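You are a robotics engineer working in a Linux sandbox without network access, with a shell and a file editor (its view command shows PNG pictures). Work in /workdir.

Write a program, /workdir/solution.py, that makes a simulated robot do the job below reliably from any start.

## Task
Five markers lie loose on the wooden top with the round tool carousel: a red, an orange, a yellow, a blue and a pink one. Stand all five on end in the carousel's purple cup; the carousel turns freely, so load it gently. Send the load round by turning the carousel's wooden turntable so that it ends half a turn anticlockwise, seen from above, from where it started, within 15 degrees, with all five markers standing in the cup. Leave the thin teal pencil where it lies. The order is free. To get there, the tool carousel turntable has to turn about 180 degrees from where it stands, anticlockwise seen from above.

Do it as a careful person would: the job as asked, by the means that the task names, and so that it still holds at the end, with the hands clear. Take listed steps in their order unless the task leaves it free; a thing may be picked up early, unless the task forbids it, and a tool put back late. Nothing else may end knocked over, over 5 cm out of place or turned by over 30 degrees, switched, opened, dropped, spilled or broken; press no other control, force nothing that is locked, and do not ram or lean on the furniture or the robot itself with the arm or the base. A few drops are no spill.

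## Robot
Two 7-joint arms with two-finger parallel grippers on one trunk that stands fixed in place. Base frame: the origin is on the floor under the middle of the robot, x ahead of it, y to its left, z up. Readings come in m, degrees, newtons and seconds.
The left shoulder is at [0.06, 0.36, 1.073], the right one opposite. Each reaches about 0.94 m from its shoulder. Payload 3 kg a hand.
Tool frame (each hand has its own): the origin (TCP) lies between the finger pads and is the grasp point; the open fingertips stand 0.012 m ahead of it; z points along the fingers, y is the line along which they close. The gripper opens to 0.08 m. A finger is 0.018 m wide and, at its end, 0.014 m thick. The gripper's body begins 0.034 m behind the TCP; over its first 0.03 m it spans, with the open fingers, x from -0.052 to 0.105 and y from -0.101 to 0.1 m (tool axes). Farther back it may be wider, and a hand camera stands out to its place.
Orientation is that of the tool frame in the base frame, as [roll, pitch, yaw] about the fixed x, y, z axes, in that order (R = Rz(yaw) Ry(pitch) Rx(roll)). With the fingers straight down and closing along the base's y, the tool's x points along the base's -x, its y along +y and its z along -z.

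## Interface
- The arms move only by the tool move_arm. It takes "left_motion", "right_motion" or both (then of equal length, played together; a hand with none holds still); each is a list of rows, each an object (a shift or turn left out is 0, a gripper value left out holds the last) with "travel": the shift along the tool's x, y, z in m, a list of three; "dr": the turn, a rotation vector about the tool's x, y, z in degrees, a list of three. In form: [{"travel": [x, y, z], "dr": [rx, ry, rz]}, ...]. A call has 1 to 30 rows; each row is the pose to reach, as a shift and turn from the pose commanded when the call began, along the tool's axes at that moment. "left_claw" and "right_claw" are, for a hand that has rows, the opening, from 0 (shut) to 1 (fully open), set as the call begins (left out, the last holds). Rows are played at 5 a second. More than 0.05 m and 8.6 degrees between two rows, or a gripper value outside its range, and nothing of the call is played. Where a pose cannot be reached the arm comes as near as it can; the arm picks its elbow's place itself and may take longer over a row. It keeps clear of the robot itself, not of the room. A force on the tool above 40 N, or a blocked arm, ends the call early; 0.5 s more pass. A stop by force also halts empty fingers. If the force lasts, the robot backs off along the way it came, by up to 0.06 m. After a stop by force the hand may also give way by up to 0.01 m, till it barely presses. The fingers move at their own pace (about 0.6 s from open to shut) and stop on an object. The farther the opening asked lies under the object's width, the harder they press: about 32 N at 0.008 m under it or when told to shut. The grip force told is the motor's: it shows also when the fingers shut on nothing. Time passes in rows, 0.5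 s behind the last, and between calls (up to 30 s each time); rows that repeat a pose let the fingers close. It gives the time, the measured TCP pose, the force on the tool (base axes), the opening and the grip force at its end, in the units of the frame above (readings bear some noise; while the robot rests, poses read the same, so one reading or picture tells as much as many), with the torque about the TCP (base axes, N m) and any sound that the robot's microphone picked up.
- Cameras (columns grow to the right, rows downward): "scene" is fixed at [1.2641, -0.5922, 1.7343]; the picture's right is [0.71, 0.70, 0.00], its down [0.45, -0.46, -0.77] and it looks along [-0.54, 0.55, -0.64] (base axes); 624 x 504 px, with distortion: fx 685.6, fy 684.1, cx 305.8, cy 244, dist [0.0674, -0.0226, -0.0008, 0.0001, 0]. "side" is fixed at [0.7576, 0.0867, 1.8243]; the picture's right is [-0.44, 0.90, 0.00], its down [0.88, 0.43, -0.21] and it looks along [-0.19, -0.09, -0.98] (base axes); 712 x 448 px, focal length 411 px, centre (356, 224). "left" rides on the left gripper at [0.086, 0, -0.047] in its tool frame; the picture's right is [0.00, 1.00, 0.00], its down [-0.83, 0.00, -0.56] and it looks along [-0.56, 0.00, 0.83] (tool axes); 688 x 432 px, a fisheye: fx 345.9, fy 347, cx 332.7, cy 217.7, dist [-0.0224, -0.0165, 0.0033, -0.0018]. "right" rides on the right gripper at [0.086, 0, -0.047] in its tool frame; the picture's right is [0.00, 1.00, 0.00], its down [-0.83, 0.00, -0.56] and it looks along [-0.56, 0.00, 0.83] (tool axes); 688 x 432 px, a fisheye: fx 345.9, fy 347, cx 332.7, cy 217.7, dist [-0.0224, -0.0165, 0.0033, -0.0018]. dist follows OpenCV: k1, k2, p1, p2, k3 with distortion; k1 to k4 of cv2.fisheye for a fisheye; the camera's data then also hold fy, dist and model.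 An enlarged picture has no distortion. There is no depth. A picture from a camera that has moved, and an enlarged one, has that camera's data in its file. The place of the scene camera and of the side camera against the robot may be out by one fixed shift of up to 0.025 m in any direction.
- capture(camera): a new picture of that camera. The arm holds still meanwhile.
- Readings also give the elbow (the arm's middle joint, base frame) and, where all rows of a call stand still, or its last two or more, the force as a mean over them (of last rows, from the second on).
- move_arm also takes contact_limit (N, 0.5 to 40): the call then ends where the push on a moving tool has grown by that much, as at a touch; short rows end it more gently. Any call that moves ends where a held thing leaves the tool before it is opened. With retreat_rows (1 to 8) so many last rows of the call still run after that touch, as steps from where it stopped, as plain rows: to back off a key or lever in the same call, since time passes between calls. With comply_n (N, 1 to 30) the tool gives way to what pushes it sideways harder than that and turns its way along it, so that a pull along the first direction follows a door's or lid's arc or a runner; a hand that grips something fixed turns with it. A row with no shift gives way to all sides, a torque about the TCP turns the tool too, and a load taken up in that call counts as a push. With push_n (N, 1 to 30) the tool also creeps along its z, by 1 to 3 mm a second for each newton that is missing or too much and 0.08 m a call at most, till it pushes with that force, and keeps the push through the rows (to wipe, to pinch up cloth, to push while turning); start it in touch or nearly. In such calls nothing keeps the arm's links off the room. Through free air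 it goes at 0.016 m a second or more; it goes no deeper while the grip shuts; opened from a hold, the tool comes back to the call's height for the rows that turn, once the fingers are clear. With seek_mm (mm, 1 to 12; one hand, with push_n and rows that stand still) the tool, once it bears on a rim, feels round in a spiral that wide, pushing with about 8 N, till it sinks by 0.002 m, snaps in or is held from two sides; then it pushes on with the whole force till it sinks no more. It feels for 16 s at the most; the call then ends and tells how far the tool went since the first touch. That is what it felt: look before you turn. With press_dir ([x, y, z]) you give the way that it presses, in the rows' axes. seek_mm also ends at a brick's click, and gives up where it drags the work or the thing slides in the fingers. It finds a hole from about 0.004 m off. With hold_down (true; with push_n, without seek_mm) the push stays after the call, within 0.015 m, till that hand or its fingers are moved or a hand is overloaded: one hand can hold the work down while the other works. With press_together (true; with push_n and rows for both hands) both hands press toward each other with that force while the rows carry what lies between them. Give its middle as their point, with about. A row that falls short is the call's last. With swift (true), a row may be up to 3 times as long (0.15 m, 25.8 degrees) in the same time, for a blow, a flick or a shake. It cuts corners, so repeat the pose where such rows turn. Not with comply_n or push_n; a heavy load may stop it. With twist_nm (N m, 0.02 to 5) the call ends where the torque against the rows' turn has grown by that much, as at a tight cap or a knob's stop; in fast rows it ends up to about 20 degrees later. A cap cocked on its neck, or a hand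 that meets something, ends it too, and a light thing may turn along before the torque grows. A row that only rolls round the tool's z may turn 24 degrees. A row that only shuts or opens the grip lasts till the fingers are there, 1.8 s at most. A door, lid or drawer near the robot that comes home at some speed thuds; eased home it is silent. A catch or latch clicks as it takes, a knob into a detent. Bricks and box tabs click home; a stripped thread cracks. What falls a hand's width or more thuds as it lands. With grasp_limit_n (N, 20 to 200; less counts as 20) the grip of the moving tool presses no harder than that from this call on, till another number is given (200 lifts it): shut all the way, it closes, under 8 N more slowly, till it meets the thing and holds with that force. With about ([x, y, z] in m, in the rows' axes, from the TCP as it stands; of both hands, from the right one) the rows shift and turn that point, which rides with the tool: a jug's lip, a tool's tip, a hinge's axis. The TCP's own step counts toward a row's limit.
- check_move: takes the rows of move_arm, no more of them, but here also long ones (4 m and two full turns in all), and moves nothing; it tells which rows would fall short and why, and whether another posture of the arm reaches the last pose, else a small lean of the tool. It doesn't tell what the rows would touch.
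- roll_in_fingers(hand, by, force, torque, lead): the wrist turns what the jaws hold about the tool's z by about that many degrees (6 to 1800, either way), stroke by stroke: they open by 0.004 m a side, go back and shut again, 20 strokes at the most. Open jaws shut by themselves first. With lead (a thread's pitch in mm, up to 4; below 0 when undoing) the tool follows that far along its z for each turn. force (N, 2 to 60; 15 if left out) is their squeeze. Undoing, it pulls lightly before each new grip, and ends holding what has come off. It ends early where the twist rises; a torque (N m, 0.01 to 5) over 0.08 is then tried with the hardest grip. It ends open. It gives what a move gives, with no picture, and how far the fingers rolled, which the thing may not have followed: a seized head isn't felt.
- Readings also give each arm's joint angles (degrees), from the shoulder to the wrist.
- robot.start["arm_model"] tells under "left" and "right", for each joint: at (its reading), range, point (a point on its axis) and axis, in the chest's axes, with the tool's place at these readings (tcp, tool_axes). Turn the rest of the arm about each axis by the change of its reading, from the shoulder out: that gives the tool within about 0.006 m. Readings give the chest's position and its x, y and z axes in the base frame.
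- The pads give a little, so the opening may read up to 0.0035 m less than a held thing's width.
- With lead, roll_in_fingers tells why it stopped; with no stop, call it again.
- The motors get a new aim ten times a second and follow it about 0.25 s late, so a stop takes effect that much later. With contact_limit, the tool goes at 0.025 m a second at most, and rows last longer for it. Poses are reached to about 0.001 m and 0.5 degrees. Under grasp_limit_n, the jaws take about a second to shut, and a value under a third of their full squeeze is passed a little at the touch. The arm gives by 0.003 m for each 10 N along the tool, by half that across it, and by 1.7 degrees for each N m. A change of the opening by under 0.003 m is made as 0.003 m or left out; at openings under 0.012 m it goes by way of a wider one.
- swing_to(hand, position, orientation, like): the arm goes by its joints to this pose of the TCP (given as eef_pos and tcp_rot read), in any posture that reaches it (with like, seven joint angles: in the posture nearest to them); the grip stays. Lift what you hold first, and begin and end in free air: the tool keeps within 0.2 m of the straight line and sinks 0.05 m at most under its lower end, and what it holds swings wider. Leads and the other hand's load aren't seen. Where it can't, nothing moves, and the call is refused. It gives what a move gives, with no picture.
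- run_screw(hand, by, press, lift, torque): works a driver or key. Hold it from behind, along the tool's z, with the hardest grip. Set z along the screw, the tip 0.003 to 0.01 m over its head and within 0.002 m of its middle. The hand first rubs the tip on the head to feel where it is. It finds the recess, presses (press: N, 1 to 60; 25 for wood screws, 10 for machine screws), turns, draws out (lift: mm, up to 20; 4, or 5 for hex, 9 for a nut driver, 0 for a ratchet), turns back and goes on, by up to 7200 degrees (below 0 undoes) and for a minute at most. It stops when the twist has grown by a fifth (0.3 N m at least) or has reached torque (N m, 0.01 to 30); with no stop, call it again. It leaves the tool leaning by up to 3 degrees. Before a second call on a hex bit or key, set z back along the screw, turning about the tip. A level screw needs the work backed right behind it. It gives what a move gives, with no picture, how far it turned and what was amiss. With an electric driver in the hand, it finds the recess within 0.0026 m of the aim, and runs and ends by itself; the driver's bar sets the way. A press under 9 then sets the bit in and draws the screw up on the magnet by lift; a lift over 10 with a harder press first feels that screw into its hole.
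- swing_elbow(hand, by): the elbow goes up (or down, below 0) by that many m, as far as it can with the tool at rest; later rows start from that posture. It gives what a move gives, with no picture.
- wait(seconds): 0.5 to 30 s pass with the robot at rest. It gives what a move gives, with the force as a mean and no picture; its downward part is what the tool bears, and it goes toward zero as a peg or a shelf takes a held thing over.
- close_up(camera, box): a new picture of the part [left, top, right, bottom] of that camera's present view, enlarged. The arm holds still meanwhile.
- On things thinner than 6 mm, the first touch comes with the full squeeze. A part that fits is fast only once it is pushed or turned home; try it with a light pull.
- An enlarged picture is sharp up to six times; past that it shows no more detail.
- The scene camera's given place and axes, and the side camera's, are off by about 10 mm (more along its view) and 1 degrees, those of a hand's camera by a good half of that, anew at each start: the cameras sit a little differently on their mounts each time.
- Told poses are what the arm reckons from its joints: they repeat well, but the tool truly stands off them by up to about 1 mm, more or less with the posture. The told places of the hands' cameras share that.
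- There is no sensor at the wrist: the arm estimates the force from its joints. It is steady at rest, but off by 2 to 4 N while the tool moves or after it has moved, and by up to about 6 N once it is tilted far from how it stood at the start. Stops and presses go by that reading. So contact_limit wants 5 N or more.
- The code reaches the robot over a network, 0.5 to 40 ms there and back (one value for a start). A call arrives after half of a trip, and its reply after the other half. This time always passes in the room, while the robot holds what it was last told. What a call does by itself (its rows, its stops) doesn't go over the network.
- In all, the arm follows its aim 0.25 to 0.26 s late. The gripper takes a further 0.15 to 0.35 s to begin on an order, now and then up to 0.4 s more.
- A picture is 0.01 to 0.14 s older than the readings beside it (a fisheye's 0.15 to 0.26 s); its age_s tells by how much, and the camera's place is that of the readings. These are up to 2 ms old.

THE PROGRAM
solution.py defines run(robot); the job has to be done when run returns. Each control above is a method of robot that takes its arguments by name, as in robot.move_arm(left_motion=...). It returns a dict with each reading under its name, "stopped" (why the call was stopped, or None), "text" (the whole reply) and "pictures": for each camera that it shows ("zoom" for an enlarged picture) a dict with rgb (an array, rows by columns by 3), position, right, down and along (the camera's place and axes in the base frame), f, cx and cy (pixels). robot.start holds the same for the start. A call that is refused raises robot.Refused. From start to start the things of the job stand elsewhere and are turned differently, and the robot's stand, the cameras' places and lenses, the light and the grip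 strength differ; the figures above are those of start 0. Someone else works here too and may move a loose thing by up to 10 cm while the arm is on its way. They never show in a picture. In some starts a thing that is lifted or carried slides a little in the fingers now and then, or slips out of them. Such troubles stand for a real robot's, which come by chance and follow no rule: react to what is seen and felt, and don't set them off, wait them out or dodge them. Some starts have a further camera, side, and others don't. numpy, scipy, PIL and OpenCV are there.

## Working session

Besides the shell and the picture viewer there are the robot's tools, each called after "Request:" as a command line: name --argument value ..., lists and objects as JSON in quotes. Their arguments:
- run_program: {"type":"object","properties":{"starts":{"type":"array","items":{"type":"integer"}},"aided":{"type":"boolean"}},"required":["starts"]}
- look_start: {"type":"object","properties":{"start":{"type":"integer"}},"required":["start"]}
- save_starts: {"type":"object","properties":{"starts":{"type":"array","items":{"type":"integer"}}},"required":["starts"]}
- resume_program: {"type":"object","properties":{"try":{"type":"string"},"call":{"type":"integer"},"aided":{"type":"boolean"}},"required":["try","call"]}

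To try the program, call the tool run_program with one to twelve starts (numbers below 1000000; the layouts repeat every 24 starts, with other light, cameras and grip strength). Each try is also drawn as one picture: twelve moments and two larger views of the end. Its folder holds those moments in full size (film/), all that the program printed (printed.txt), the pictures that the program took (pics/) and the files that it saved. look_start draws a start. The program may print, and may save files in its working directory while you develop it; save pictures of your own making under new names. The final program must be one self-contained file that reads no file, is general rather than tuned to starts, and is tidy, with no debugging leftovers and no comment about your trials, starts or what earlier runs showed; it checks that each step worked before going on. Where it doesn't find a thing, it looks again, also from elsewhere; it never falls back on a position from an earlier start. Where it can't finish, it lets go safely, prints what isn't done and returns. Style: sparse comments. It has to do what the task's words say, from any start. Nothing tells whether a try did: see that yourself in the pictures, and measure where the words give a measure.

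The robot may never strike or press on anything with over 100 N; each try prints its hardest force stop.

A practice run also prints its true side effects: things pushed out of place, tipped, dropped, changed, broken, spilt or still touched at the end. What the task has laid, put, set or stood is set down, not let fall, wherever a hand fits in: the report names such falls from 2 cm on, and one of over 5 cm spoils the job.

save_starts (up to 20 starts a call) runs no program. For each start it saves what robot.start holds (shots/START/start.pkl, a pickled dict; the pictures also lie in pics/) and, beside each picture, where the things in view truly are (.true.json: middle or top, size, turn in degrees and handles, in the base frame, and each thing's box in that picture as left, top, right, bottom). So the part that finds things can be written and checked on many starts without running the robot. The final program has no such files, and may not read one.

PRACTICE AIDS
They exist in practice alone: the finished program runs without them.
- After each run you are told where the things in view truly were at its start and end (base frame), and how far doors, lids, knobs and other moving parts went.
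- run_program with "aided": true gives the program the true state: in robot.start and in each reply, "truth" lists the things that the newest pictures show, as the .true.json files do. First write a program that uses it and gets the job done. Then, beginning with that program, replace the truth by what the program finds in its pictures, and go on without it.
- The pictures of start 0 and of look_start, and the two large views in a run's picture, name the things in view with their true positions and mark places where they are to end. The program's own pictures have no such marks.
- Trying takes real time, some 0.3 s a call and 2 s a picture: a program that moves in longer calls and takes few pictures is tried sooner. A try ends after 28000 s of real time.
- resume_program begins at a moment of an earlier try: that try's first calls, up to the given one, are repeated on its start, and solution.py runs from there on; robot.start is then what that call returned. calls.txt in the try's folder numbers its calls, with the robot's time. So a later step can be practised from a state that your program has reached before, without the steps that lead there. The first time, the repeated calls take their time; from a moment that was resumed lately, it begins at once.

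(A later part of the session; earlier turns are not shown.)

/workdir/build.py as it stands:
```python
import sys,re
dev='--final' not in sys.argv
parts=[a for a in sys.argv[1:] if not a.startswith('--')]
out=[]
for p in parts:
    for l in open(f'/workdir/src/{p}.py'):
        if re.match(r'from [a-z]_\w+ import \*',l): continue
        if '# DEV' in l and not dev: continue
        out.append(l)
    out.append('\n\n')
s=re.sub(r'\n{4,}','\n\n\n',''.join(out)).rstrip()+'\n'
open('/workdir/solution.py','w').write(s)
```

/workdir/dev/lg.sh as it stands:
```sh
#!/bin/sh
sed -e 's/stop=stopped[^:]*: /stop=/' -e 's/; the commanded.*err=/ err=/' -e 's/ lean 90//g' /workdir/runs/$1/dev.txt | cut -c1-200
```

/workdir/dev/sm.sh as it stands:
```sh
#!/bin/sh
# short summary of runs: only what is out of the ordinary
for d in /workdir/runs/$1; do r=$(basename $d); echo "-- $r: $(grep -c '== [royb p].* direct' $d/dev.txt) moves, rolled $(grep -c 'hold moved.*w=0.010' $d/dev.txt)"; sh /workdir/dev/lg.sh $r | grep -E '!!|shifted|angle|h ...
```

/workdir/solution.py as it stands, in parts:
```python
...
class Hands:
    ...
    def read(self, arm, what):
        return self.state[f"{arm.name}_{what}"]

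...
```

Request:
run_program --starts '[112,113,114,115,116,117,118,119]'

```text
start 112: the program ran to its end; ended at 416 s after 265 calls; force stops 0; side effects: none; picture: runs/024_start112/film.png
truly, at the start (base frame, m): marker middle [0.731, -0.248, 0.856], turned 180.0 degrees; empty carousel cup top [0.55, -0.16, 0.88], turned 0.0 degrees; marker middle [0.76, -0.16, 0.856], turned -180.0 degrees; marker middle [0.837, -0.114, 0.856], turned -162.0 degrees; marker middle [0.76, -0.02, 0.856], turned -180.0 degrees; marker middle [0.745, 0.066, 0.856], turned -166.0 degrees; tool carousel turntable middle [0.551, -0.091, 0.892], turned to 0.0 degrees (shut 0.0, open 360.0); eyelet press lever middle [0.808, 0.214, 1.143], turned to -0.0 degrees (shut 0.0, open 80.0); eyelet press ram middle [0.77, 0.25, 0.968], slid to -0.0 (shut -0.001, open 0.036); leather tag middle [0.66, 0.375, 0.851], turned -91.0 degrees
truly, at the end (base frame, m): marker middle [0.538, -0.045, 0.949], turned -122.0 degrees; empty carousel cup top [0.551, -0.025, 0.88], turned 180.0 degrees; marker middle [0.549, -0.008, 0.949], turned -145.0 degrees; marker middle [0.569, -0.008, 0.949], turned -136.0 degrees; marker middle [0.567, -0.042, 0.949], turned -44.0 degrees; marker middle [0.532, -0.012, 0.949], turned 125.0 degrees; tool carousel turntable middle [0.55, -0.093, 0.892], turned to 179.7 degrees (shut 0.0, open 360.0); eyelet press lever middle [0.808, 0.214, 1.143], turned to -0.0 degrees (shut 0.0, open 80.0)
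truly, parts that move: tool carousel turntable turns from 0 (shut) to 360 (open) degrees: 0 at the start, 0 to 179.7 on the way, 179.7 at the end; eyelet press lever turns from 0 (shut) to 80 (open) degrees: -0 at the start, -0 to -0 on the way, -0 at the end; eyelet press ram slides from -1 (shut) to 36 (open) mm: -0 at the start, -0 to -0 on the way, -0 at the end; reds drawer slides from 0 (shut) to 256 (open) mm: 0 at the start, 0 to 0 on the way, 0 at the end; yellows drawer slides from 0 (shut) to 256 (open) mm: 0 at the start, 0 to 0 on the way, 0 at the end; tracing drawer slides from 0 (shut) to 256 (open) mm: 0 at the start, 0 to 0 on the way, 0 at the end; greens drawer slides from 0 (shut) to 256 (open) mm: 0 at the start, 0 to 0 on the way, 0 at the end; prints drawer slides from 0 (shut) to 256 (open) mm: 0 at the start, 0 to 0 on the way, 0 at the end
Done.

start 113: the program ran to its end; ended at 325 s after 199 calls; force stops 0; side effects: none; picture: runs/024_start113/film.png
truly, at the start (base frame, m): marker middle [0.673, -0.14, 0.856], turned -15.0 degrees; empty carousel cup top [0.501, -0.06, 0.88], turned 0.0 degrees; marker middle [0.711, -0.06, 0.856], turned 180.0 degrees; marker middle [0.767, -0.001, 0.856], turned -9.0 degrees; marker middle [0.726, 0.082, 0.856], turned -7.0 degrees; marker middle [0.719, 0.132, 0.856], turned 8.0 degrees; tool carousel turntable middle [0.502, 0.009, 0.892], turned to 0.0 degrees (shut 0.0, open 360.0); eyelet press lever middle [0.759, 0.314, 1.143], turned to -0.0 degrees (shut 0.0, open 80.0); eyelet press ram middle [0.72, 0.35, 0.968], slid to -0.0 (shut -0.001, open 0.036); leather tag middle [0.61, 0.475, 0.851], turned -91.0 degrees; leather tag middle [0.675, 0.475, 0.851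], turned -92.0 degrees; leather tag middle [0.74, 0.476, 0.851], turned -92.0 degrees; reds drawer middle [0.505, -0.04, 0.738], slid to 0.0 (shut 0.0, open 0.256); colored pencil middle [0.901, 0.05, 0.853], turned 180.0 degrees
truly, at the end (base frame, m): marker middle [0.491, 0.054, 0.949], turned -108.0 degrees; empty carousel cup top [0.502, 0.076, 0.88], turned 180.0 degrees; marker middle [0.479, 0.085, 0.949], turned -37.0 degrees; marker middle [0.525, 0.08, 0.949], turned 169.0 degrees; marker middle [0.498, 0.099, 0.949], turned 97.0 degrees; marker middle [0.514, 0.055, 0.949], turned -61.0 degrees; tool carousel turntable middle [0.501, 0.007, 0.892], turned to 179.7 degrees (shut 0.0, open 360.0); eyelet press lever middle [0.759, 0.314, 1.143], turned to -0.0 degrees (shut 0.0, open 80.0); eyelet press ram middle [0.72, 0.35, 0.968], slid to -0.0 (shut -0.001, open 0.036)
truly, parts that move: tool carousel turntable turns from 0 (shut) to 360 (open) degrees: 0 at the start, 0 to 179.7 on the way, 179.7 at the end; eyelet press lever turns from 0 (shut) to 80 (open) degrees: -0 at the start, -0 to -0 on the way, -0 at the end; eyelet press ram slides from -1 (shut) to 36 (open) mm: -0 at the start, -0 to -0 on the way, -0 at the end; reds drawer slides from 0 (shut) to 256 (open) mm: 0 at the start, 0 to 0 on the way, 0 at the end; yellows drawer slides from 0 (shut) to 256 (open) mm: 0 at the start, 0 to 0 on the way, 0 at the end; tracing drawer slides from 0 (shut) to 256 (open) mm: 0 at the start, 0 to 0 on the way, 0 at the end; prints drawer slides from 0 (shut) to 256 (open) mm: 0 at the start, 0 to 0 on the way, 0 at the end; greens drawer slides from 0 (shut) to 256 (open) mm: 0 at the start, 0 to 0 on the way, 0 at the end
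Done.

start 114: the program ran to its end; ended at 361 s after 211 calls; force stops 0; side effects: none; picture: runs/024_start114/film.png
truly, at the start (base frame, m): marker middle [0.745, -0.199, 0.856], turned 177.0 degrees; empty carousel cup top [0.482, -0.11, 0.88], turned 0.0 degrees; marker middle [0.787, -0.143, 0.856], turned 24.0 degrees; marker middle [0.692, -0.04, 0.856], turned 180.0 degrees; marker middle [0.692, 0.03, 0.856], turned 180.0 degrees; marker middle [0.761, 0.083, 0.856], turned -7.0 degrees; tool carousel turntable middle [0.483, -0.041, 0.892], turned to 0.0 degrees (shut 0.0, open 360.0); eyelet press lever middle [0.759, 0.264, 1.143], turned to -0.0 degrees (shut 0.0, open 80.0); eyelet press ram middle [0.72, 0.3, 0.968], slid to -0.0 (shut -0.001, open 0.036); leather tag middle [0.61, 0.425, 0.851], turned -91.0 degrees; leather tag middle [0.675, 0.425, 0.851], turned -92.0 degrees; leather tag middle [0.74, 0.426, 0.851], turned -92.0 degrees
truly, at the end (base frame, m): marker middle [0.471, 0.005, 0.949], turned -114.0 degrees; empty carousel cup top [0.482, 0.026, 0.88], turned 180.0 degrees; marker middle [0.482, 0.045, 0.946], turned -123.0 degrees; marker middle [0.495, 0.045, 0.949], turned -155.0 degrees; marker middle [0.494, 0.005, 0.949], turned 111.0 degrees; marker middle [0.505, 0.034, 0.949], turned -142.0 degrees; tool carousel turntable middle [0.481, -0.043, 0.892], turned to 180.0 degrees (shut 0.0, open 360.0); eyelet press lever middle [0.759, 0.264, 1.143], turned to -0.0 degrees (shut 0.0, open 80.0); eyelet press ram middle [0.72, 0.3, 0.968], slid to -0.0 (shut -0.001, open 0.036)
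truly, parts that move: tool carousel turntable turns from 0 (shut) to 360 (open) degrees: 0 at the start, 0 to 180 on the way, 180 at the end; eyelet press lever turns from 0 (shut) to 80 (open) degrees: -0 at the start, -0 to -0 on the way, -0 at the end; eyelet press ram slides from -1 (shut) to 36 (open) mm: -0 at the start, -0 to -0 on the way, -0 at the end; reds drawer slides from 0 (shut) to 256 (open) mm: 0 at the start, 0 to 0 on the way, 0 at the end; yellows drawer slides from 0 (shut) to 256 (open) mm: 0 at the start, 0 to 0 on the way, 0 at the end; tracing drawer slides from 0 (shut) to 256 (open) mm: 0 at the start, 0 to 0 on the way, 0 at the end; prints drawer slides from 0 (shut) to 256 (open) mm: 0 at the start, 0 to 0 on the way, 0 at the end; greens drawer slides from 0 (shut) to 256 (open) mm: 0 at the start, 0 to 0 on the way, 0 at the end
Done.

start 115: the program ran to its end; ended at 381 s after 228 calls; force stops 0; side effects: none; picture: runs/024_start115/film.png
truly, at the start (base frame, m): marker middle [0.774, -0.23, 0.856], turned 180.0 degrees; empty carousel cup top [0.564, -0.16, 0.88], turned 0.0 degrees; marker middle [0.86, -0.171, 0.856], turned 172.0 degrees; marker middle [0.775, -0.102, 0.856], turned 179.0 degrees; marker middle [0.774, -0.047, 0.856], turned -172.0 degrees; marker middle [0.649, 0.062, 0.856], turned 10.0 degrees; tool carousel turntable middle [0.565, -0.091, 0.892], turned to 0.0 degrees (shut 0.0, open 360.0); eyelet press lever middle [0.759, 0.214, 1.143], turned to -0.0 degrees (shut 0.0, open 80.0); eyelet press ram middle [0.72, 0.25, 0.968], slid to -0.0 (shut -0.001, open 0.036); leather tag middle [0.61, 0.375, 0.851], turned -91.0 degrees; leather tag middle [0.675, 0.375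, 0.851], turned -92.0 degrees; leather tag middle [0.74, 0.376, 0.851], turned -92.0 degrees
truly, at the end (base frame, m): marker middle [0.541, -0.025, 0.949], turned 7.0 degrees; empty carousel cup top [0.565, -0.024, 0.88], turned 180.0 degrees; marker middle [0.553, -0.045, 0.949], turned -105.0 degrees; marker middle [0.559, -0.001, 0.949], turned -73.0 degrees; marker middle [0.586, -0.033, 0.948], turned -63.0 degrees; marker middle [0.579, -0.044, 0.949], turned -77.0 degrees; tool carousel turntable middle [0.563, -0.093, 0.892], turned to 179.5 degrees (shut 0.0, open 360.0); eyelet press lever middle [0.759, 0.214, 1.143], turned to -0.0 degrees (shut 0.0, open 80.0)
truly, parts that move: tool carousel turntable turns from 0 (shut) to 360 (open) degrees: 0 at the start, 0 to 179.5 on the way, 179.5 at the end; eyelet press lever turns from 0 (shut) to 80 (open) degrees: -0 at the start, -0 to -0 on the way, -0 at the end; eyelet press ram slides from -1 (shut) to 36 (open) mm: -0 at the start, -0 to -0 on the way, -0 at the end; reds drawer slides from 0 (shut) to 256 (open) mm: 0 at the start, 0 to 0 on the way, 0 at the end; yellows drawer slides from 0 (shut) to 256 (open) mm: 0 at the start, 0 to 0 on the way, 0 at the end; tracing drawer slides from 0 (shut) to 256 (open) mm: 0 at the start, 0 to 0 on the way, 0 at the end; prints drawer slides from 0 (shut) to 256 (open) mm: 0 at the start, 0 to 0 on the way, 0 at the end; stencils drawer slides from 0 (shut) to 256 (open) mm: 0 at the start, 0 to 0 on the way, 0 at the end
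Done.

start 116: the program ran to its end; ended at 321 s after 193 calls; force stops 0; side effects: none; picture: runs/024_start116/film.png
truly, at the start (base frame, m): marker middle [0.659, -0.15, 0.856], turned -167.0 degrees; empty carousel cup top [0.48, -0.06, 0.88], turned 0.0 degrees; marker middle [0.666, -0.072, 0.856], turned 166.0 degrees; marker middle [0.805, 0.019, 0.856], turned 3.0 degrees; marker middle [0.736, 0.095, 0.856], turned 8.0 degrees; marker middle [0.748, 0.135, 0.856], turned -2.0 degrees; tool carousel turntable middle [0.481, 0.009, 0.892], turned to 0.0 degrees (shut 0.0, open 360.0); eyelet press lever middle [0.759, 0.314, 1.143], turned to -0.0 degrees (shut 0.0, open 80.0); eyelet press ram middle [0.72, 0.35, 0.968], slid to -0.0 (shut -0.001, open 0.036); leather tag middle [0.61, 0.475, 0.851], turned -91.0 degrees; leather tag middle [0.675, 0.475, 0.851], turned -92.0 degrees; leather tag middle [0.74, 0.476, 0.851], turned -92.0 degrees; reds drawer middle [0.505, -0.04, 0.738], slid to 0.0 (shut 0.0, open 0.256)
truly, at the end (base frame, m): marker middle [0.486, 0.093, 0.944], turned -156.0 degrees; empty carousel cup top [0.48, 0.076, 0.88], turned 180.0 degrees; marker middle [0.484, 0.059, 0.943], turned 61.0 degrees; marker middle [0.466, 0.065, 0.944], turned -8.0 degrees; marker middle [0.497, 0.075, 0.943], turned 137.0 degrees; marker middle [0.467, 0.086, 0.943], turned -80.0 degrees; tool carousel turntable middle [0.479, 0.007, 0.892], turned to 179.6 degrees (shut 0.0, open 360.0); eyelet press lever middle [0.759, 0.314, 1.143], turned to -0.0 degrees (shut 0.0, open 80.0); eyelet press ram middle [0.72, 0.35, 0.968], slid to -0.0 (shut -0.001, open 0.036)
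truly, parts that move: tool carousel turntable turns from 0 (shut) to 360 (open) degrees: 0 at the start, -0.1 to 179.6 on the way, 179.6 at the end; eyelet press lever turns from 0 (shut) to 80 (open) degrees: -0 at the start, -0 to -0 on the way, -0 at the end; eyelet press ram slides from -1 (shut) to 36 (open) mm: -0 at the start, -0 to -0 on the way, -0 at the end; reds drawer slides from 0 (shut) to 256 (open) mm: 0 at the start, 0 to 0 on the way, 0 at the end; yellows drawer slides from 0 (shut) to 256 (open) mm: 0 at the start, 0 to 0 on the way, 0 at the end; tracing drawer slides from 0 (shut) to 256 (open) mm: 0 at the start, 0 to 0 on the way, 0 at the end; prints drawer slides from 0 (shut) to 256 (open) mm: 0 at the start, 0 to 0 on the way, 0 at the end; greens drawer slides from 0 (shut) to 256 (open) mm: 0 at the start, 0 to 0 on the way, 0 at the end
Done.

start 117: the program ran to its end; ended at 354 s after 214 calls; force stops 0; side effects: none; picture: runs/024_start117/film.png
truly, at the start (base frame, m): marker middle [0.68, -0.197, 0.856], turned -20.0 degrees; empty carousel cup top [0.45, -0.148, 0.88], turned 0.0 degrees; marker middle [0.684, -0.117, 0.856], turned -3.0 degrees; marker middle [0.689, -0.065, 0.856], turned 160.0 degrees; marker middle [0.667, 0.013, 0.856], turned -4.0 degrees; marker middle [0.644, 0.091, 0.856], turned 144.0 degrees; tool carousel turntable middle [0.451, -0.079, 0.892], turned to 0.0 degrees (shut 0.0, open 360.0); eyelet press lever middle [0.759, 0.264, 1.143], turned to -0.0 degrees (shut 0.0, open 80.0); eyelet press ram middle [0.72, 0.3, 0.968], slid to -0.0 (shut -0.001, open 0.036); leather tag middle [0.61, 0.425, 0.851], turned -91.0 degrees; leather tag middle [0.675, 0.425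, 0.851], turned -92.0 degrees; leather tag middle [0.74, 0.426, 0.851], turned -92.0 degrees; colored pencil middle [0.85, -0.038, 0.853], turned 180.0 degrees; reds drawer middle [0.505, -0.09, 0.738], slid to 0.0 (shut 0.0, open 0.256)
truly, at the end (base frame, m): marker middle [0.428, -0.003, 0.949], turned 147.0 degrees; empty carousel cup top [0.45, -0.012, 0.88], turned 180.0 degrees; marker middle [0.461, -0.034, 0.949], turned -72.0 degrees; marker middle [0.451, 0.011, 0.949], turned 95.0 degrees; marker middle [0.473, -0.004, 0.949], turned 38.0 degrees; marker middle [0.44, -0.034, 0.949], turned -105.0 degrees; tool carousel turntable middle [0.449, -0.081, 0.892], turned to 179.7 degrees (shut 0.0, open 360.0); eyelet press lever middle [0.759, 0.264, 1.143], turned to -0.0 degrees (shut 0.0, open 80.0); eyelet press ram middle [0.72, 0.3, 0.968], slid to -0.0 (shut -0.001, open 0.036)
truly, parts that move: tool carousel turntable turns from 0 (shut) to 360 (open) degrees: 0 at the start, 0 to 179.7 on the way, 179.7 at the end; eyelet press lever turns from 0 (shut) to 80 (open) degrees: -0 at the start, -0 to -0 on the way, -0 at the end; eyelet press ram slides from -1 (shut) to 36 (open) mm: -0 at the start, -0 to -0 on the way, -0 at the end; reds drawer slides from 0 (shut) to 256 (open) mm: 0 at the start, 0 to 0 on the way, 0 at the end; yellows drawer slides from 0 (shut) to 256 (open) mm: 0 at the start, 0 to 0 on the way, 0 at the end; glue drawer slides from 0 (shut) to 352 (open) mm: 0 at the start, 0 to 0 on the way, 0 at the end; tracing drawer slides from 0 (shut) to 256 (open) mm: 0 at the start, 0 to 0 on the way, 0 at the end; prints drawer slides from 0 (shut) to 256 (open) mm: 0 at the start, 0 to 0 on the way, 0 at the end
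Done.

start 118: the program ran to its end; ended at 351 s after 214 calls; force stops 0; side effects: none; picture: runs/024_start118/film.png
truly, at the start (base frame, m): marker middle [0.521, 0.081, 0.856], turned -132.0 degrees; empty carousel cup top [0.865, 0.01, 0.88], turned -180.0 degrees; marker middle [0.688, 0.011, 0.856], turned -5.0 degrees; marker middle [0.622, -0.093, 0.856], turned -12.0 degrees; marker middle [0.613, -0.155, 0.856], turned -12.0 degrees; marker middle [0.732, -0.185, 0.856], turned 75.0 degrees; tool carousel turntable middle [0.864, -0.059, 0.892], turned to 0.0 degrees (shut 0.0, open 360.0); eyelet press lever middle [0.742, -0.364, 1.143], turned to -0.0 degrees (shut 0.0, open 80.0); teaspoon middle [0.47, -0.31, 0.857], turned 0.0 degrees; stir stick middle [0.47, -0.4, 0.852], turned 0.0 degrees; eyelet press ram middle [0.78, -0.4, 0.968], slid to -0.0 (shut -0.001, open 0.036); colored pencil middle [0.465, -0.1, 0.853], turned 0.0 degrees; paint cup middle [0.44, -0.51, 0.89], turned 0.0 degrees; mixing cup middle [0.44, -0.61, 0.89], turned 0.0 degrees; leather tag middle [0.76, -0.526, 0.851], turned 88.0 degrees
truly, at the end (base frame, m): marker middle [0.85, -0.136, 0.943], turned -12.0 degrees; empty carousel cup top [0.865, -0.126, 0.88], turned 0.0 degrees; marker middle [0.872, -0.103, 0.949], turned -117.0 degrees; marker middle [0.844, -0.12, 0.948], turned -44.0 degrees; marker middle [0.852, -0.109, 0.947], turned -42.0 degrees; marker middle [0.889, -0.134, 0.949], turned 143.0 degrees; tool carousel turntable middle [0.866, -0.057, 0.892], turned to 180.0 degrees (shut 0.0, open 360.0); eyelet press lever middle [0.742, -0.364, 1.143], turned to -0.0 degrees (shut 0.0, open 80.0)
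truly, parts that move: tool carousel turntable turns from 0 (shut) to 360 (open) degrees: 0 at the start, 0 to 180 on the way, 180 at the end; eyelet press lever turns from 0 (shut) to 80 (open) degrees: -0 at the start, -0 to -0 on the way, -0 at the end; eyelet press ram slides from -1 (shut) to 36 (open) mm: -0 at the start, -0 to -0 on the way, -0 at the end; tracing drawer slides from 0 (shut) to 256 (open) mm: 0 at the start, 0 to 0 on the way, 0 at the end; reds drawer slides from 0 (shut) to 256 (open) mm: 0 at the start, 0 to 0 on the way, 0 at the end; prints drawer slides from 0 (shut) to 256 (open) mm: 0 at the start, 0 to 0 on the way, 0 at the end; stencils drawer slides from 0 (shut) to 256 (open) mm: 0 at the start, 0 to 0 on the way, 0 at the end; yellows drawer slides from 0 (shut) to 256 (open) mm: 0 at the start, 0 to 0 on the way, 0 at the end
Done.

start 119: the program ran to its end; ended at 345 s after 198 calls; force stops 0; side effects: none; picture: runs/024_start119/film.png
truly, at the start (base frame, m): marker middle [0.654, -0.162, 0.856], turned -173.0 degrees; empty carousel cup top [0.366, -0.11, 0.88], turned 0.0 degrees; marker middle [0.508, -0.132, 0.856], turned 74.0 degrees; marker middle [0.614, -0.068, 0.856], turned -167.0 degrees; marker middle [0.61, 0.047, 0.856], turned -22.0 degrees; marker middle [0.576, 0.1, 0.856], turned 180.0 degrees; tool carousel turntable middle [0.367, -0.041, 0.892], turned to 0.0 degrees (shut 0.0, open 360.0); eyelet press lever middle [0.759, 0.264, 1.143], turned to -0.0 degrees (shut 0.0, open 80.0); eyelet press ram middle [0.72, 0.3, 0.968], slid to -0.0 (shut -0.001, open 0.036); leather tag middle [0.61, 0.425, 0.851], turned -91.0 degrees; leather tag middle [0.675, 0.425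, 0.851], turned -92.0 degrees; leather tag middle [0.74, 0.426, 0.851], turned -92.0 degrees; colored pencil middle [0.766, 0.0, 0.853], turned 180.0 degrees
truly, at the end (base frame, m): marker middle [0.382, 0.01, 0.949], turned 176.0 degrees; empty carousel cup top [0.366, 0.026, 0.88], turned 180.0 degrees; marker middle [0.348, 0.02, 0.945], turned 48.0 degrees; marker middle [0.389, 0.023, 0.949], turned 173.0 degrees; marker middle [0.353, 0.036, 0.943], turned -180.0 degrees; marker middle [0.37, 0.006, 0.947], turned 133.0 degrees; tool carousel turntable middle [0.365, -0.043, 0.892], turned to 180.0 degrees (shut 0.0, open 360.0); eyelet press lever middle [0.759, 0.264, 1.143], turned to -0.0 degrees (shut 0.0, open 80.0); eyelet press ram middle [0.72, 0.3, 0.968], slid to -0.0 (shut -0.001, open 0.036)
truly, parts that move: tool carousel turntable turns from 0 (shut) to 360 (open) degrees: 0 at the start, -0.1 to 180 on the way, 180 at the end; eyelet press lever turns from 0 (shut) to 80 (open) degrees: -0 at the start, -0 to -0 on the way, -0 at the end; eyelet press ram slides from -1 (shut) to 36 (open) mm: -0 at the start, -0 to -0 on the way, -0 at the end; reds drawer slides from 0 (shut) to 256 (open) mm: 0 at the start, 0 to 0 on the way, 0 at the end; yellows drawer slides from 0 (shut) to 256 (open) mm: 0 at the start, 0 to 0 on the way, 0 at the end; glue drawer slides from 0 (shut) to 352 (open) mm: 0 at the start, 0 to 0 on the way, 0 at the end; greens drawer slides from 0 (shut) to 256 (open) mm: 0 at the start, 0 to 0 on the way, 0 at the end; tracing drawer slides from 0 (shut) to 256 (open) mm: 0 at the start, 0 to 0 on the way, 0 at the end
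Done.
```

```bash
cd /workdir; dev/sm.sh '024*' | grep -v shifted; for d in runs/024*; do awk '/== stroke/{n=0} /shifted [4-9][0-9]/{n++} END{printf "%d ", n}' $d/dev.txt; done; echo; grep -h -o 'z=[-0-9.]* $' runs/024*/dev.txt | tr -d '\n'
```

```text
-- 024_start112: 8 moves, rolled 1
   !! r t=155.9 stop=the force on the tool changed by as much as was asked err=[0.2 0.5 2.7] 0.3 F=[-2.0, -0.6, 0.9] w=0.0319
-- 024_start113: 5 moves, rolled 0
   !! r t=66.6 stop=the force on the tool changed by as much as was asked err=[-0.3  0.4  2.9] 0.3 F=[-0.6, 0.4, 0.5] w=0.0317
   !! l t=210.6 stop=the force on the tool changed by as much as was asked err=[ 0.3 -0.1  3.6] 0.2 F=[-1.4, 0.5, 2.2] w=0.032
   !! l t=253.0 stop=the force on the tool changed by as much as was asked err=[-0.  -0.6  3.7] 0.1 F=[-0.4, 1.3, 1.6] w=0.032
-- 024_start114: 6 moves, rolled 0
-- 024_start115: 7 moves, rolled 0
-- 024_start116: 5 moves, rolled 1
-- 024_start117: 6 moves, rolled 0
[32 14] !! no route 
-- 024_start118: 5 moves, rolled 1
   !! refused it found no way there; nothing moved [ 25.  42.   4.  38. -14.  64.   9.] [28.0, 24.4, 2.6, 76.0, -28.8, 48.8, -22.7]
[146 37] hold moved 10.1 w=0.0112 
[316 78] angle 2.3 shift 0 
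-- 024_start119: 5 moves, rolled 0
0 0 1 0 1 0 0 0 
z=2.2 z=1.8 z=1.0 z=1.9 z=1.9 z=1.9 z=2.0 z=1.6 z=1.3 z=2.3 z=2.8 z=1.9 z=2.1 z=1.1 z=1.0 z=1.2 z=1.0 z=0.2 z=0.6 z=-0.1 z=-0.4 z=0.0 z=-0.2 z=-0.2 z=-0.4 z=-0.2 z=0.9 z=1.8 z=1.9 z=1.7 z=2.0 z=0.1 z=0.2 z=0.3 z=0.4 z=0.6 z=0.1 z=1.3 z=1.1 z=1.5 z=0.1 z=1.6 z=-0.2 z=-0.2 z=-0.4 z=-0.4 z=-0.1 
```

```bash
cd /workdir && cat mk.sh && wc -l src/* && ./mk.sh --final && wc -l solution.py && python3 -c "import ast;ast.parse(open('solution.py').read())" && sed -n 1,420p solution.py
```

```text
#!/bin/sh
cd /workdir && python3 build.py a_base b_view b_find c_plan d_hands e_job "$@" && python3 -c "import ast;ast.parse(open('solution.py').read())" && wc -l solution.py
  277 src/a_base.py
  312 src/b_find.py
  116 src/b_view.py
  458 src/c_plan.py
  116 src/d_hands.py
  445 src/e_job.py
   53 src/x_aided.py
   49 src/x_looks.py
   42 src/x_seat.py
 1868 total
1669 solution.py
1669 solution.py
"""Stand five markers in the carousel's purple cup, then turn the carousel half a turn."""
import copy
import itertools
import time
from collections import namedtuple

import cv2
import numpy as np
from scipy import ndimage
from scipy.spatial.distance import cdist
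from scipy.spatial.transform import Rotation

UP = np.array([0.0, 0.0, 1.0])
COLOURS = ("red", "orange", "yellow", "blue", "pink")

# Sizes in m; heights are above the wooden top.
LENGTH, RADIUS, LYING = 0.138, 0.0063, 0.0055
BAND_OFFSET, BAND_HALF = 0.0355, 0.0148  # the black grip of a marker
PENCIL_LENGTH, PENCIL_RADIUS = 0.128, 0.0038  # without its bare tip
CUP_ORBIT, CUP_OUTER, CUP_INNER, CUP_TAPER = 0.068, 0.0356, 0.0328, 0.0016
DISC_TOP, CUP_FLOOR, CUP_RIM = 0.0252, 0.030, 0.110
DISC_RADIUS, PEG_ORBIT, PEG_TOP = 0.118, 0.105, 0.072
KNOB_RADIUS, KNOB_FOOT, KNOB_TOP = 0.0143, 0.198, 0.224
CUPS = ("purple", "clay", "teal", "mustard")  # anticlockwise
FINGER_TIP, FINGER_HALF = 0.0115, 0.009

Rod = namedtuple("Rod", "centre axis")


def unit(v):
    return v / (np.linalg.norm(v, axis=-1, keepdims=True) + 1e-12)


def size(v):
    return np.linalg.norm(v, axis=-1)


def heading(angle):
    angle = np.asarray(angle, float)
    return np.stack([np.cos(angle), np.sin(angle), np.zeros_like(angle)], -1)


def wrap(angle):
    return (angle + np.pi) % (2 * np.pi) - np.pi


def turn(vector):
    return Rotation.from_rotvec(vector).as_matrix()


def turn_between(a, b):
    """Rotation vector, in base axes, that takes the frames a to the frames b."""
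    return Rotation.from_matrix(b @ np.swapaxes(a, -1, -2)).as_rotvec()


def apply(matrix, vector):
    return (matrix @ vector[..., None])[..., 0]


def grid(*axes):
    return [a.ravel() for a in np.meshgrid(*axes, indexing="ij")]


def batches(array, count):
    return np.array_split(array, len(array) // count + 1)


def beads(a, b, radius, step):
    """Spheres (x, y, z, r) along the line from a to b."""
    points = np.linspace(a, b, int(size(np.subtract(b, a)) / step) + 2)
    return np.c_[points, np.full(len(points), radius)]


def ring(centre, orbit, radius, count):
    points = centre + orbit * heading(np.arange(count) * 2 * np.pi / count)
    return np.c_[points, np.full(count, radius)]


def ends(rod, inset=0.0):
    half = rod.axis * (LENGTH / 2 - inset)
    return rod.centre - half, rod.centre + half


def moved(rod, rot, pos):
    return Rod(pos + rot @ rod.centre, rot @ rod.axis)


def like(rod, other):
    """The same rod, pointing the way of the other."""
    return Rod(rod.centre, rod.axis * (1 if rod.axis @ other.axis >= 0 else -1))


def apart(rod, other):
    """How far the ends of two rods are from each other."""
    return size(np.subtract(ends(like(rod, other)), ends(other))).max()


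def rod_distance(points, rod):
    offset = points - rod.centre
    along = np.clip(offset @ rod.axis, -LENGTH / 2, LENGTH / 2)
    return size(offset - along[..., None] * rod.axis)


class Carousel(namedtuple("Carousel", "base angle")):
    """base: the axis at the height of the wooden top; angle: bearing of the purple cup."""

    def cup(self, index=0):
        return self.base + CUP_ORBIT * heading(self.angle + index * np.pi / 2)

    def peg(self):
        return self.base + PEG_ORBIT * heading(self.angle + 0.75 * np.pi)

    def hides(self, points, eye):
        """Whether a cup, the post, its knob or the peg stands between each point and the eye."""
        walls = [(self.cup(i), CUP_OUTER, DISC_TOP, CUP_RIM) for i in range(4)]
        walls += [(self.base, 0.009, DISC_TOP, KNOB_FOOT), (self.base, KNOB_RADIUS + 0.001, KNOB_FOOT, KNOB_TOP),
                  (self.peg(), 0.008, DISC_TOP, PEG_TOP)]
        x, y, z = np.moveaxis(points - self.base, -1, 0)
        dx, dy, dz = np.moveaxis(eye - points, -1, 0)
        run = dx * dx + dy * dy + 1e-12
        hidden = np.zeros(x.shape, bool)
        for centre, radius, low, high in walls:
            u, v = x - (centre - self.base)[0], y - (centre - self.base)[1]
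            nearest = -(u * dx + v * dy) / run
            square = nearest ** 2 - (u * u + v * v - radius ** 2) / run
            for t in nearest + np.multiply.outer([-1, 1], np.sqrt(np.abs(square))):
                hidden |= (square > 0) & (t > 0) & (np.abs(z + t * dz - (low + high) / 2) < (high - low) / 2)
        return hidden

    def spheres(self):
        parts = [ring(self.base + UP * 0.016, DISC_RADIUS - 0.01, 0.011, 44),
                 beads(self.peg() + UP * DISC_TOP, self.peg() + UP * (PEG_TOP - 0.005), 0.008, 0.012),
                 beads(self.base + UP * CUP_RIM, self.base + UP * KNOB_FOOT, 0.009, 0.012),
                 [[*(self.base + UP * (KNOB_TOP - 0.013)), 0.018]]]
        for index in range(4):
            cup = self.cup(index)
            parts.append(ring(cup + UP * (CUP_RIM - 0.002), CUP_OUTER - 0.0015, 0.003, 20))
            parts.append(beads(cup + UP * 0.035, cup + UP * (CUP_RIM - 0.034), CUP_OUTER + 0.001, 0.02))
        return np.vstack(parts)


class Press(namedtuple("Press", "base angle")):
    """The eyelet press; base lies under its ram and angle is the bearing of its column."""

    def place(self, local):
        return self.base + np.asarray(local) @ turn(UP * self.angle).T

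    def spheres(self):
        bars = [((-0.035, y, 0.004), (0.11, y, 0.004), 0.026) for y in (-0.035, 0, 0.035)]
        bars += [((0.08, 0, 0.02), (0.08, 0, 0.175), 0.04), ((-0.005, 0, 0.16), (0.08, 0, 0.16), 0.045),
                 ((0, 0, 0.02), (0, 0, 0.25), 0.025), ((0.02, -0.036, 0.16), (0.052, -0.036, 0.39), 0.027)]
        return np.vstack([beads(*self.place([a, b]), radius, 0.025) for a, b, radius in bars])


class Arm:
    """Kinematics of one arm, for many postures at once."""

    def __init__(self, name, start):
        model = start["arm_model"][name]
        chest, origin = np.array(start["chest axes"]), np.array(start["chest position"])
        self.name = name
        self.zero = np.radians(model["at"])
        self.low, self.high = np.radians(model["range"]).T
        self.points = origin + np.array(model["point"]) @ chest
        self.axes = unit(np.array(model["axis"]) @ chest)
        self.tcp = origin + np.array(model["tcp"]) @ chest
        self.tool = Rotation.from_matrix((np.array(model["tool_axes"]) @ chest).T).as_matrix()
        self.skews = np.cross(np.eye(3), self.axes[:, None])
        self.shoulder = self.points[0]
        self.mirror = np.sign(self.axes[0, 2])
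        self.forearm = np.sign((self.points[3] - self.points[4]) @ self.axes[4])

    def forward(self, q):
        rot, shift = np.tile(np.eye(3), (len(q), 1, 1)), np.zeros((len(q), 3))
        points, axes = np.empty((2, len(q), 7, 3))
        for i, skew in enumerate(self.skews):
            axes[:, i], points[:, i] = rot @ self.axes[i], rot @ self.points[i] + shift
            angle = (q[:, i] - self.zero[i])[:, None, None]
            rot = rot @ (np.eye(3) + np.sin(angle) * skew + (1 - np.cos(angle)) * (skew @ skew))
            shift = points[:, i] - rot @ self.points[i]
        return rot @ self.tool, rot @ self.tcp + shift, points, axes

    def strain(self, q):
        """How awkward a posture is, and the gradient of that."""
        half = (self.high - self.low) / 2
        u = (q - (self.high + self.low) / 2) / half
        weight = np.array([0.03, 0.03, 0.25, 0.0, 0.05, 0.0, 0.0])
        return (u ** 8 + weight * q ** 2).sum(1), 8 * u ** 7 / half + 2 * weight * q

    def solve(self, rot, pos, q, steps=8, relax=0.0, swing=0.0):
        """Postures near q that reach the poses, and whether they do so well inside the joint ranges."""
        low, high = self.low + 0.06, self.high - 0.06
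        low[3] = np.radians(35)  # the arm is stretched a little below this
        for step in range(steps + 1):
            now, tcp, points, axes = self.forward(q)
            error = np.c_[pos - tcp, 0.3 * turn_between(now, rot)]
            if step == steps:
                return q, size(error) < 5e-4
            jac = np.concatenate([np.cross(axes, tcp[:, None] - points), 0.3 * axes], 2)
            drift = (step < steps - 4) * (swing * np.eye(7)[2] - relax * self.strain(q)[1].clip(-0.5, 0.5))
            jac_t = np.swapaxes(jac, 1, 2)
            damping = (1e-5 + 0.03 * size(error) ** 2)[:, None, None] * np.eye(6)
            move = drift + apply(jac, np.linalg.solve(jac_t @ jac + damping,
                                                      (error - apply(jac_t, drift))[..., None])[..., 0])
            move /= np.maximum(1, np.abs(move).max(1, keepdims=True) / 0.5)
            q = np.clip(q + move, low, high)

    def reach(self, rot, pos):
        """The easiest posture for each pose, and its strain (infinite where there is none)."""
        seeds = np.tile(np.radians([0.0, 15, 0, 90, 0, 75, 0]), (3, len(pos), 1))
        ahead = pos - self.shoulder
        seeds[:, :, 0] = np.arctan2(ahead[:, 1], ahead[:, 0]) * self.mirror
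        seeds[:, :, 6] = (self.low[6] + self.high[6]) / 2 + np.radians([[-110], [0], [110]])
        q, good = self.solve(np.tile(rot, (3, 1, 1)), np.tile(pos, (3, 1)), seeds.reshape(-1, 7), 22, 0.6)
        cost = np.where(good, self.strain(q)[0], np.inf).reshape(3, -1)
        best = cost.argmin(0), np.arange(len(pos))
        return q.reshape(3, -1, 7)[best], cost[best]

    def spheres(self, q):
        """One sphere round the hand, then spheres round the links; the forearm bows out along the wrist's axis."""
        rot, tcp, points, axes = self.forward(q)
        elbow, wrist, back = points[:, 3], points[:, 4], -rot[:, :, 2]
        parts = [(tcp + 0.07 * back, 0.125), ((self.shoulder + elbow) / 2, 0.09), (elbow, 0.11)]
        parts += [(tcp + d * back, r) for d, r in ((0.16, 0.049), (0.2, 0.055), (0.245, 0.052))]
        parts += [(wrist + d * self.forearm * axes[:, 4] + side * self.mirror * axes[:, 5], r) for d, side, r in (
            (0, -0.005, 0.056), (0, 0.04, 0.054), (0, 0.08, 0.055), (0.06, 0.085, 0.044), (0.12, 0.07, 0.044),
            (0.18, 0.035, 0.055), (0.24, 0, 0.06), (0.31, 0, 0.064))]
        return np.stack([np.c_[p, np.full(len(q), r)] for p, r in parts], 1)


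def hand_boxes(opening):
    """Corners (low, high) of boxes round the fingers, body and camera, in the tool frame."""
    w = opening / 2
    fingers = [[[-FINGER_HALF, w, -0.008], [FINGER_HALF, w + 0.014, FINGER_TIP]],
               [[-0.0105, w, -0.02], [0.0105, w + 0.021, -0.008]],
               [[-0.0105, w, -0.036], [0.0105, w + 0.027, -0.02]]]
    body = np.array([[[-0.021, -0.102, -0.075], [0.021, 0.102, -0.034]],
                     [[-0.032, -0.104, -0.112], [0.032, 0.104, -0.075]],
                     [[-0.045, -0.104, -0.16], [0.045, 0.104, -0.112]],
                     [[-0.052, -0.017, -0.084], [-0.028, 0.017, -0.046]],
                     [[0.03, -0.007, -0.098], [0.08, 0.007, -0.066]],
                     [[0.074, -0.014, -0.085], [0.098, 0.014, -0.05]],
                     [[0.09, -0.014, -0.08], [0.108, 0.014, -0.06]]])
    mirrored = np.sort(np.array(fingers) * [1, -1, 1], axis=1)
    return np.concatenate([fingers, mirrored, body + [[-0.003], [0.003]]]).astype(np.float32)


def hand_gap(rot, pos, opening, spheres):
    """Distance of the hand from the spheres, pose by pose (exact up to 5 cm)."""
    if len(pos) > 400:
        return np.concatenate([hand_gap(*part, opening, spheres) for part in zip(batches(rot, 300), batches(pos, 300))])
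    gap = np.full(len(pos), 0.05)
    pose, sphere = np.nonzero(cdist(pos - 0.07 * rot[:, :, 2], spheres[:, :3]) < 0.185 + spheres[:, 3])
    local = np.einsum("nji,nj->in", rot[pose], spheres[sphere, :3] - pos[pose]).astype(np.float32)
    nearest = np.full(len(pose), np.inf, np.float32)
    for low, high in hand_boxes(opening)[..., None]:
        out = np.maximum(np.maximum(low - local, local - high), 0)
        nearest = np.minimum(nearest, (out * out).sum(0))
    np.minimum.at(gap, pose, np.sqrt(nearest) - spheres[sphere, 3])
    return gap


def hand_floor(rot, pos, opening):
    """Height of the hand's lowest point."""
    boxes = hand_boxes(opening)
    middle, half = boxes.mean(1), (boxes[:, 1] - boxes[:, 0]) / 2
    return pos[:, 2] + (rot[:, 2] @ middle.T - np.abs(rot[:, 2]) @ half.T).min(1)


def sphere_gap(a, b):
    """Least distance of each set of spheres in a (n, m, 4) from the spheres b."""
    gaps = [(cdist(part[:, :3], b[:, :3]) - b[:, 3]).min(1) - part[:, 3] for part in batches(a.reshape(-1, 4), 1000)]
    return np.concatenate(gaps).reshape(a.shape[:2]).min(1)


# Typical chroma of each material, lit and shaded, once the wooden top is balanced to WOOD.
WOOD = np.array([205.0, 160.0, 115.0])
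CHROMA = {
    "red": [(0.72, 0.0), (0.58, -0.02)],
    "orange": [(0.63, 0.26), (0.72, 0.23)],
    "yellow": [(0.47, 0.53), (0.37, 0.46), (0.55, 0.53)],
    "blue": [(-0.39, -0.38), (-0.28, -0.26), (-0.40, -0.50)],
    "pink": [(0.36, -0.15), (0.26, -0.22), (0.44, -0.12)],
    "pencil": [(-0.53, 0.0), (-0.42, 0.04)],
    "purple": [(-0.15, -0.28), (0.0, -0.17), (-0.19, -0.42)],
    "clay": [(0.51, 0.10), (0.65, 0.11)],
    "teal": [(-0.23, 0.03), (-0.06, 0.09)],
    "mustard": [(0.40, 0.34), (0.50, 0.41)],
    "green": [(-0.16, 0.31), (-0.28, 0.22), (-0.03, 0.31)],
    "wood": [(0.32, 0.19), (0.43, 0.24), (0.51, 0.28)],
    "grey": [(0.04, 0.0), (0.18, 0.07), (-0.03, -0.04), (0.3, 0.06)],
}


def chroma(rgb):
    r, g, b = np.moveaxis(rgb + np.float32(5), -1, 0)
    return np.stack([r - (g + b) / 2, 0.866 * (g - b)], -1) / np.maximum(np.maximum(r, g), b)[..., None]


def colour_tables():
    """For each material, its likelihood over a 201 x 201 grid of chroma values."""
    cells = np.stack(grid(*[np.linspace(-1, 1, 201)] * 2), -1)
    near = {name: np.exp(-np.min([size(cells - c) for c in centres], 0) ** 2 / 0.006)
            for name, centres in CHROMA.items()}
    total = sum(near.values()) + 1e-4
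    tables = {name: (value / total).astype(np.float32) for name, value in near.items()}
    tables["backdrop"] = sum(tables[name] for name in (*CUPS, "wood"))
    tables["pencil"] += 0.6 * tables["teal"]  # blurred against the wood, it looks like the teal cup
    return tables


TABLES = colour_tables()


def as_bytes(shares):
    return np.rint(255 * shares).astype(np.uint8)


def lookup(image, pixels):
    flat = pixels.reshape(-1, 2).astype(np.float32)
    padded = np.resize(flat, (len(flat) // 1024 + 1, 1024, 2))
    values = cv2.remap(image, padded, None, cv2.INTER_LINEAR).reshape(padded.size // 2, -1)
    return values[:len(flat)].reshape(pixels.shape[:-1] + image.shape[2:])


class Camera:
    """What is learnt about one camera: its colour balance and the error of its mount."""

    def __init__(self, name, picture):
        self.name, self.on_hand = name, name in ("left", "right")
        self.error = np.zeros(6)
        self.doubt = np.array([0.004] * 3 + [0.008] * 3 if self.on_hand else [0.02] * 3 + [0.015] * 3)
        pixels = picture["rgb"][::3, ::3].reshape(-1, 3).astype(np.float32)
        wood = pixels[size(chroma(pixels) - chroma(WOOD)) < 0.13]
        self.gain = np.ones(3)
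        if len(wood) > 500:
            gain = WOOD / np.median(wood[wood.sum(1) >= np.median(wood.sum(1))], 0)
            self.gain = gain / gain.mean()


class View:
    """One picture, with the geometry of its camera."""

    def __init__(self, camera, picture):
        self.camera, self.picture = camera, picture
        rgb = cv2.GaussianBlur(picture["rgb"] * camera.gain.astype(np.float32), (0, 0), 0.7)
        cell = np.rint(chroma(rgb) * 100 + 100).astype(np.uint16)
        self.rgb, self.cells = (100 * rgb).astype(np.uint16), cell[..., 0] * 201 + cell[..., 1]
        brightness = rgb.max(-1)
        lit = np.clip(6 * brightness / np.percentile(brightness[::4, ::4], 80) - 2, 0, 1)
        self.maps = {"lit": as_bytes(lit), "black": as_bytes((1 - lit) * TABLES["grey"][self.cells]),
                     "backdrop": as_bytes(lit * TABLES["backdrop"][self.cells])}
        self.axes = np.stack([picture[key] for key in ("right", "down", "along")], 1)

    @property
    def eye(self):
        return self.picture["position"] + self.axes @ self.camera.error[:3]

    def project(self, points, error=None):
        error = self.camera.error if error is None else error
        picture, axes = self.picture, self.axes @ turn(error[3:])
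        x, y, z = np.moveaxis((points - (picture["position"] + self.axes @ error[:3])) @ axes, -1, 0)
        k = picture.get("dist", np.zeros(5))
        if picture.get("model") == "fisheye":
            r = np.sqrt(x * x + y * y) + 1e-9
            t = np.arctan2(r, z)
            t2 = t * t
            scale = t * (1 + t2 * (k[0] + t2 * (k[1] + t2 * (k[2] + t2 * k[3])))) / r
            x, y, seen = x * scale, y * scale, t < 1.02
        else:
            x, y, seen = x / np.maximum(z, 1e-3), y / np.maximum(z, 1e-3), z > 0.01
            r2 = x * x + y * y
            scale, seen = 1 + r2 * (k[0] + r2 * (k[1] + r2 * k[4])), seen & (r2 < 2)
            x, y = (x * scale + 2 * k[2] * x * y + k[3] * (r2 + 2 * x * x),
                    y * scale + 2 * k[3] * x * y + k[2] * (r2 + 2 * y * y))
        pixels = np.stack([picture["cx"] + picture["f"] * x, picture["cy"] + picture.get("fy", picture["f"]) * y], -1)
        return np.where(seen[..., None], pixels, -1e4)

    def inside(self, pixels, margin=0):
        height, width = self.cells.shape
        u, v = pixels[..., 0], pixels[..., 1]
        return (u >= margin) & (v >= margin) & (u <= width - 1 - margin) & (v <= height - 1 - margin)

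    def sample(self, material, pixels):
        """Likelihood of the material at the pixels; zero outside the picture."""
        if material not in self.maps:
            self.maps[material] = as_bytes(TABLES[material])[self.cells]
        return lookup(self.maps[material], pixels) / np.float32(255)


def support(views, material, points):
    """Mean likelihood of the material at the points, over the views that hold them."""
    total = count = 0.0
    for view in views:
        pixels = view.project(points)
        total, count = total + view.sample(material, pixels), count + view.inside(pixels)
    return total / (count + 0.5)


def spot_carousel(views):
    """Rough place of the carousel, where the four cup colours stand in their order, and how sure that is."""
    step = 0.0135
    axes = np.arange(0.15, 1.2, step), np.arange(-0.65, 0.65, step), np.arange(0.6, 1.05, 0.02)
    points = np.stack(grid(*axes), -1)
    shape = [len(a) for a in axes]
    votes = [np.log(0.03 + ndimage.uniform_filter(support(views, cup, points + UP * 0.08).reshape(shape), (5, 5, 1)))
             for cup in CUPS]
    best = (-np.inf, None)
    for angle in np.radians(range(0, 360, 12)):
        shifts = np.rint(-CUP_ORBIT * heading(angle + np.arange(4) * np.pi / 2) / step).astype(int)
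        score = sum(np.roll(vote, shift, (0, 1, 2)) for vote, shift in zip(votes, shifts)) / 4
        if score.max() > best[0]:
            best = score.max(), Carousel(points[score.argmax()], angle)
    return best[1], np.exp(best[0])


def climb(score, start, spread, rounds=10, count=120):
    """Maximises score over parameter vectors by drawing round the best ones so far."""
    rng = np.random.default_rng(1)
    elite = np.atleast_2d(start)
```

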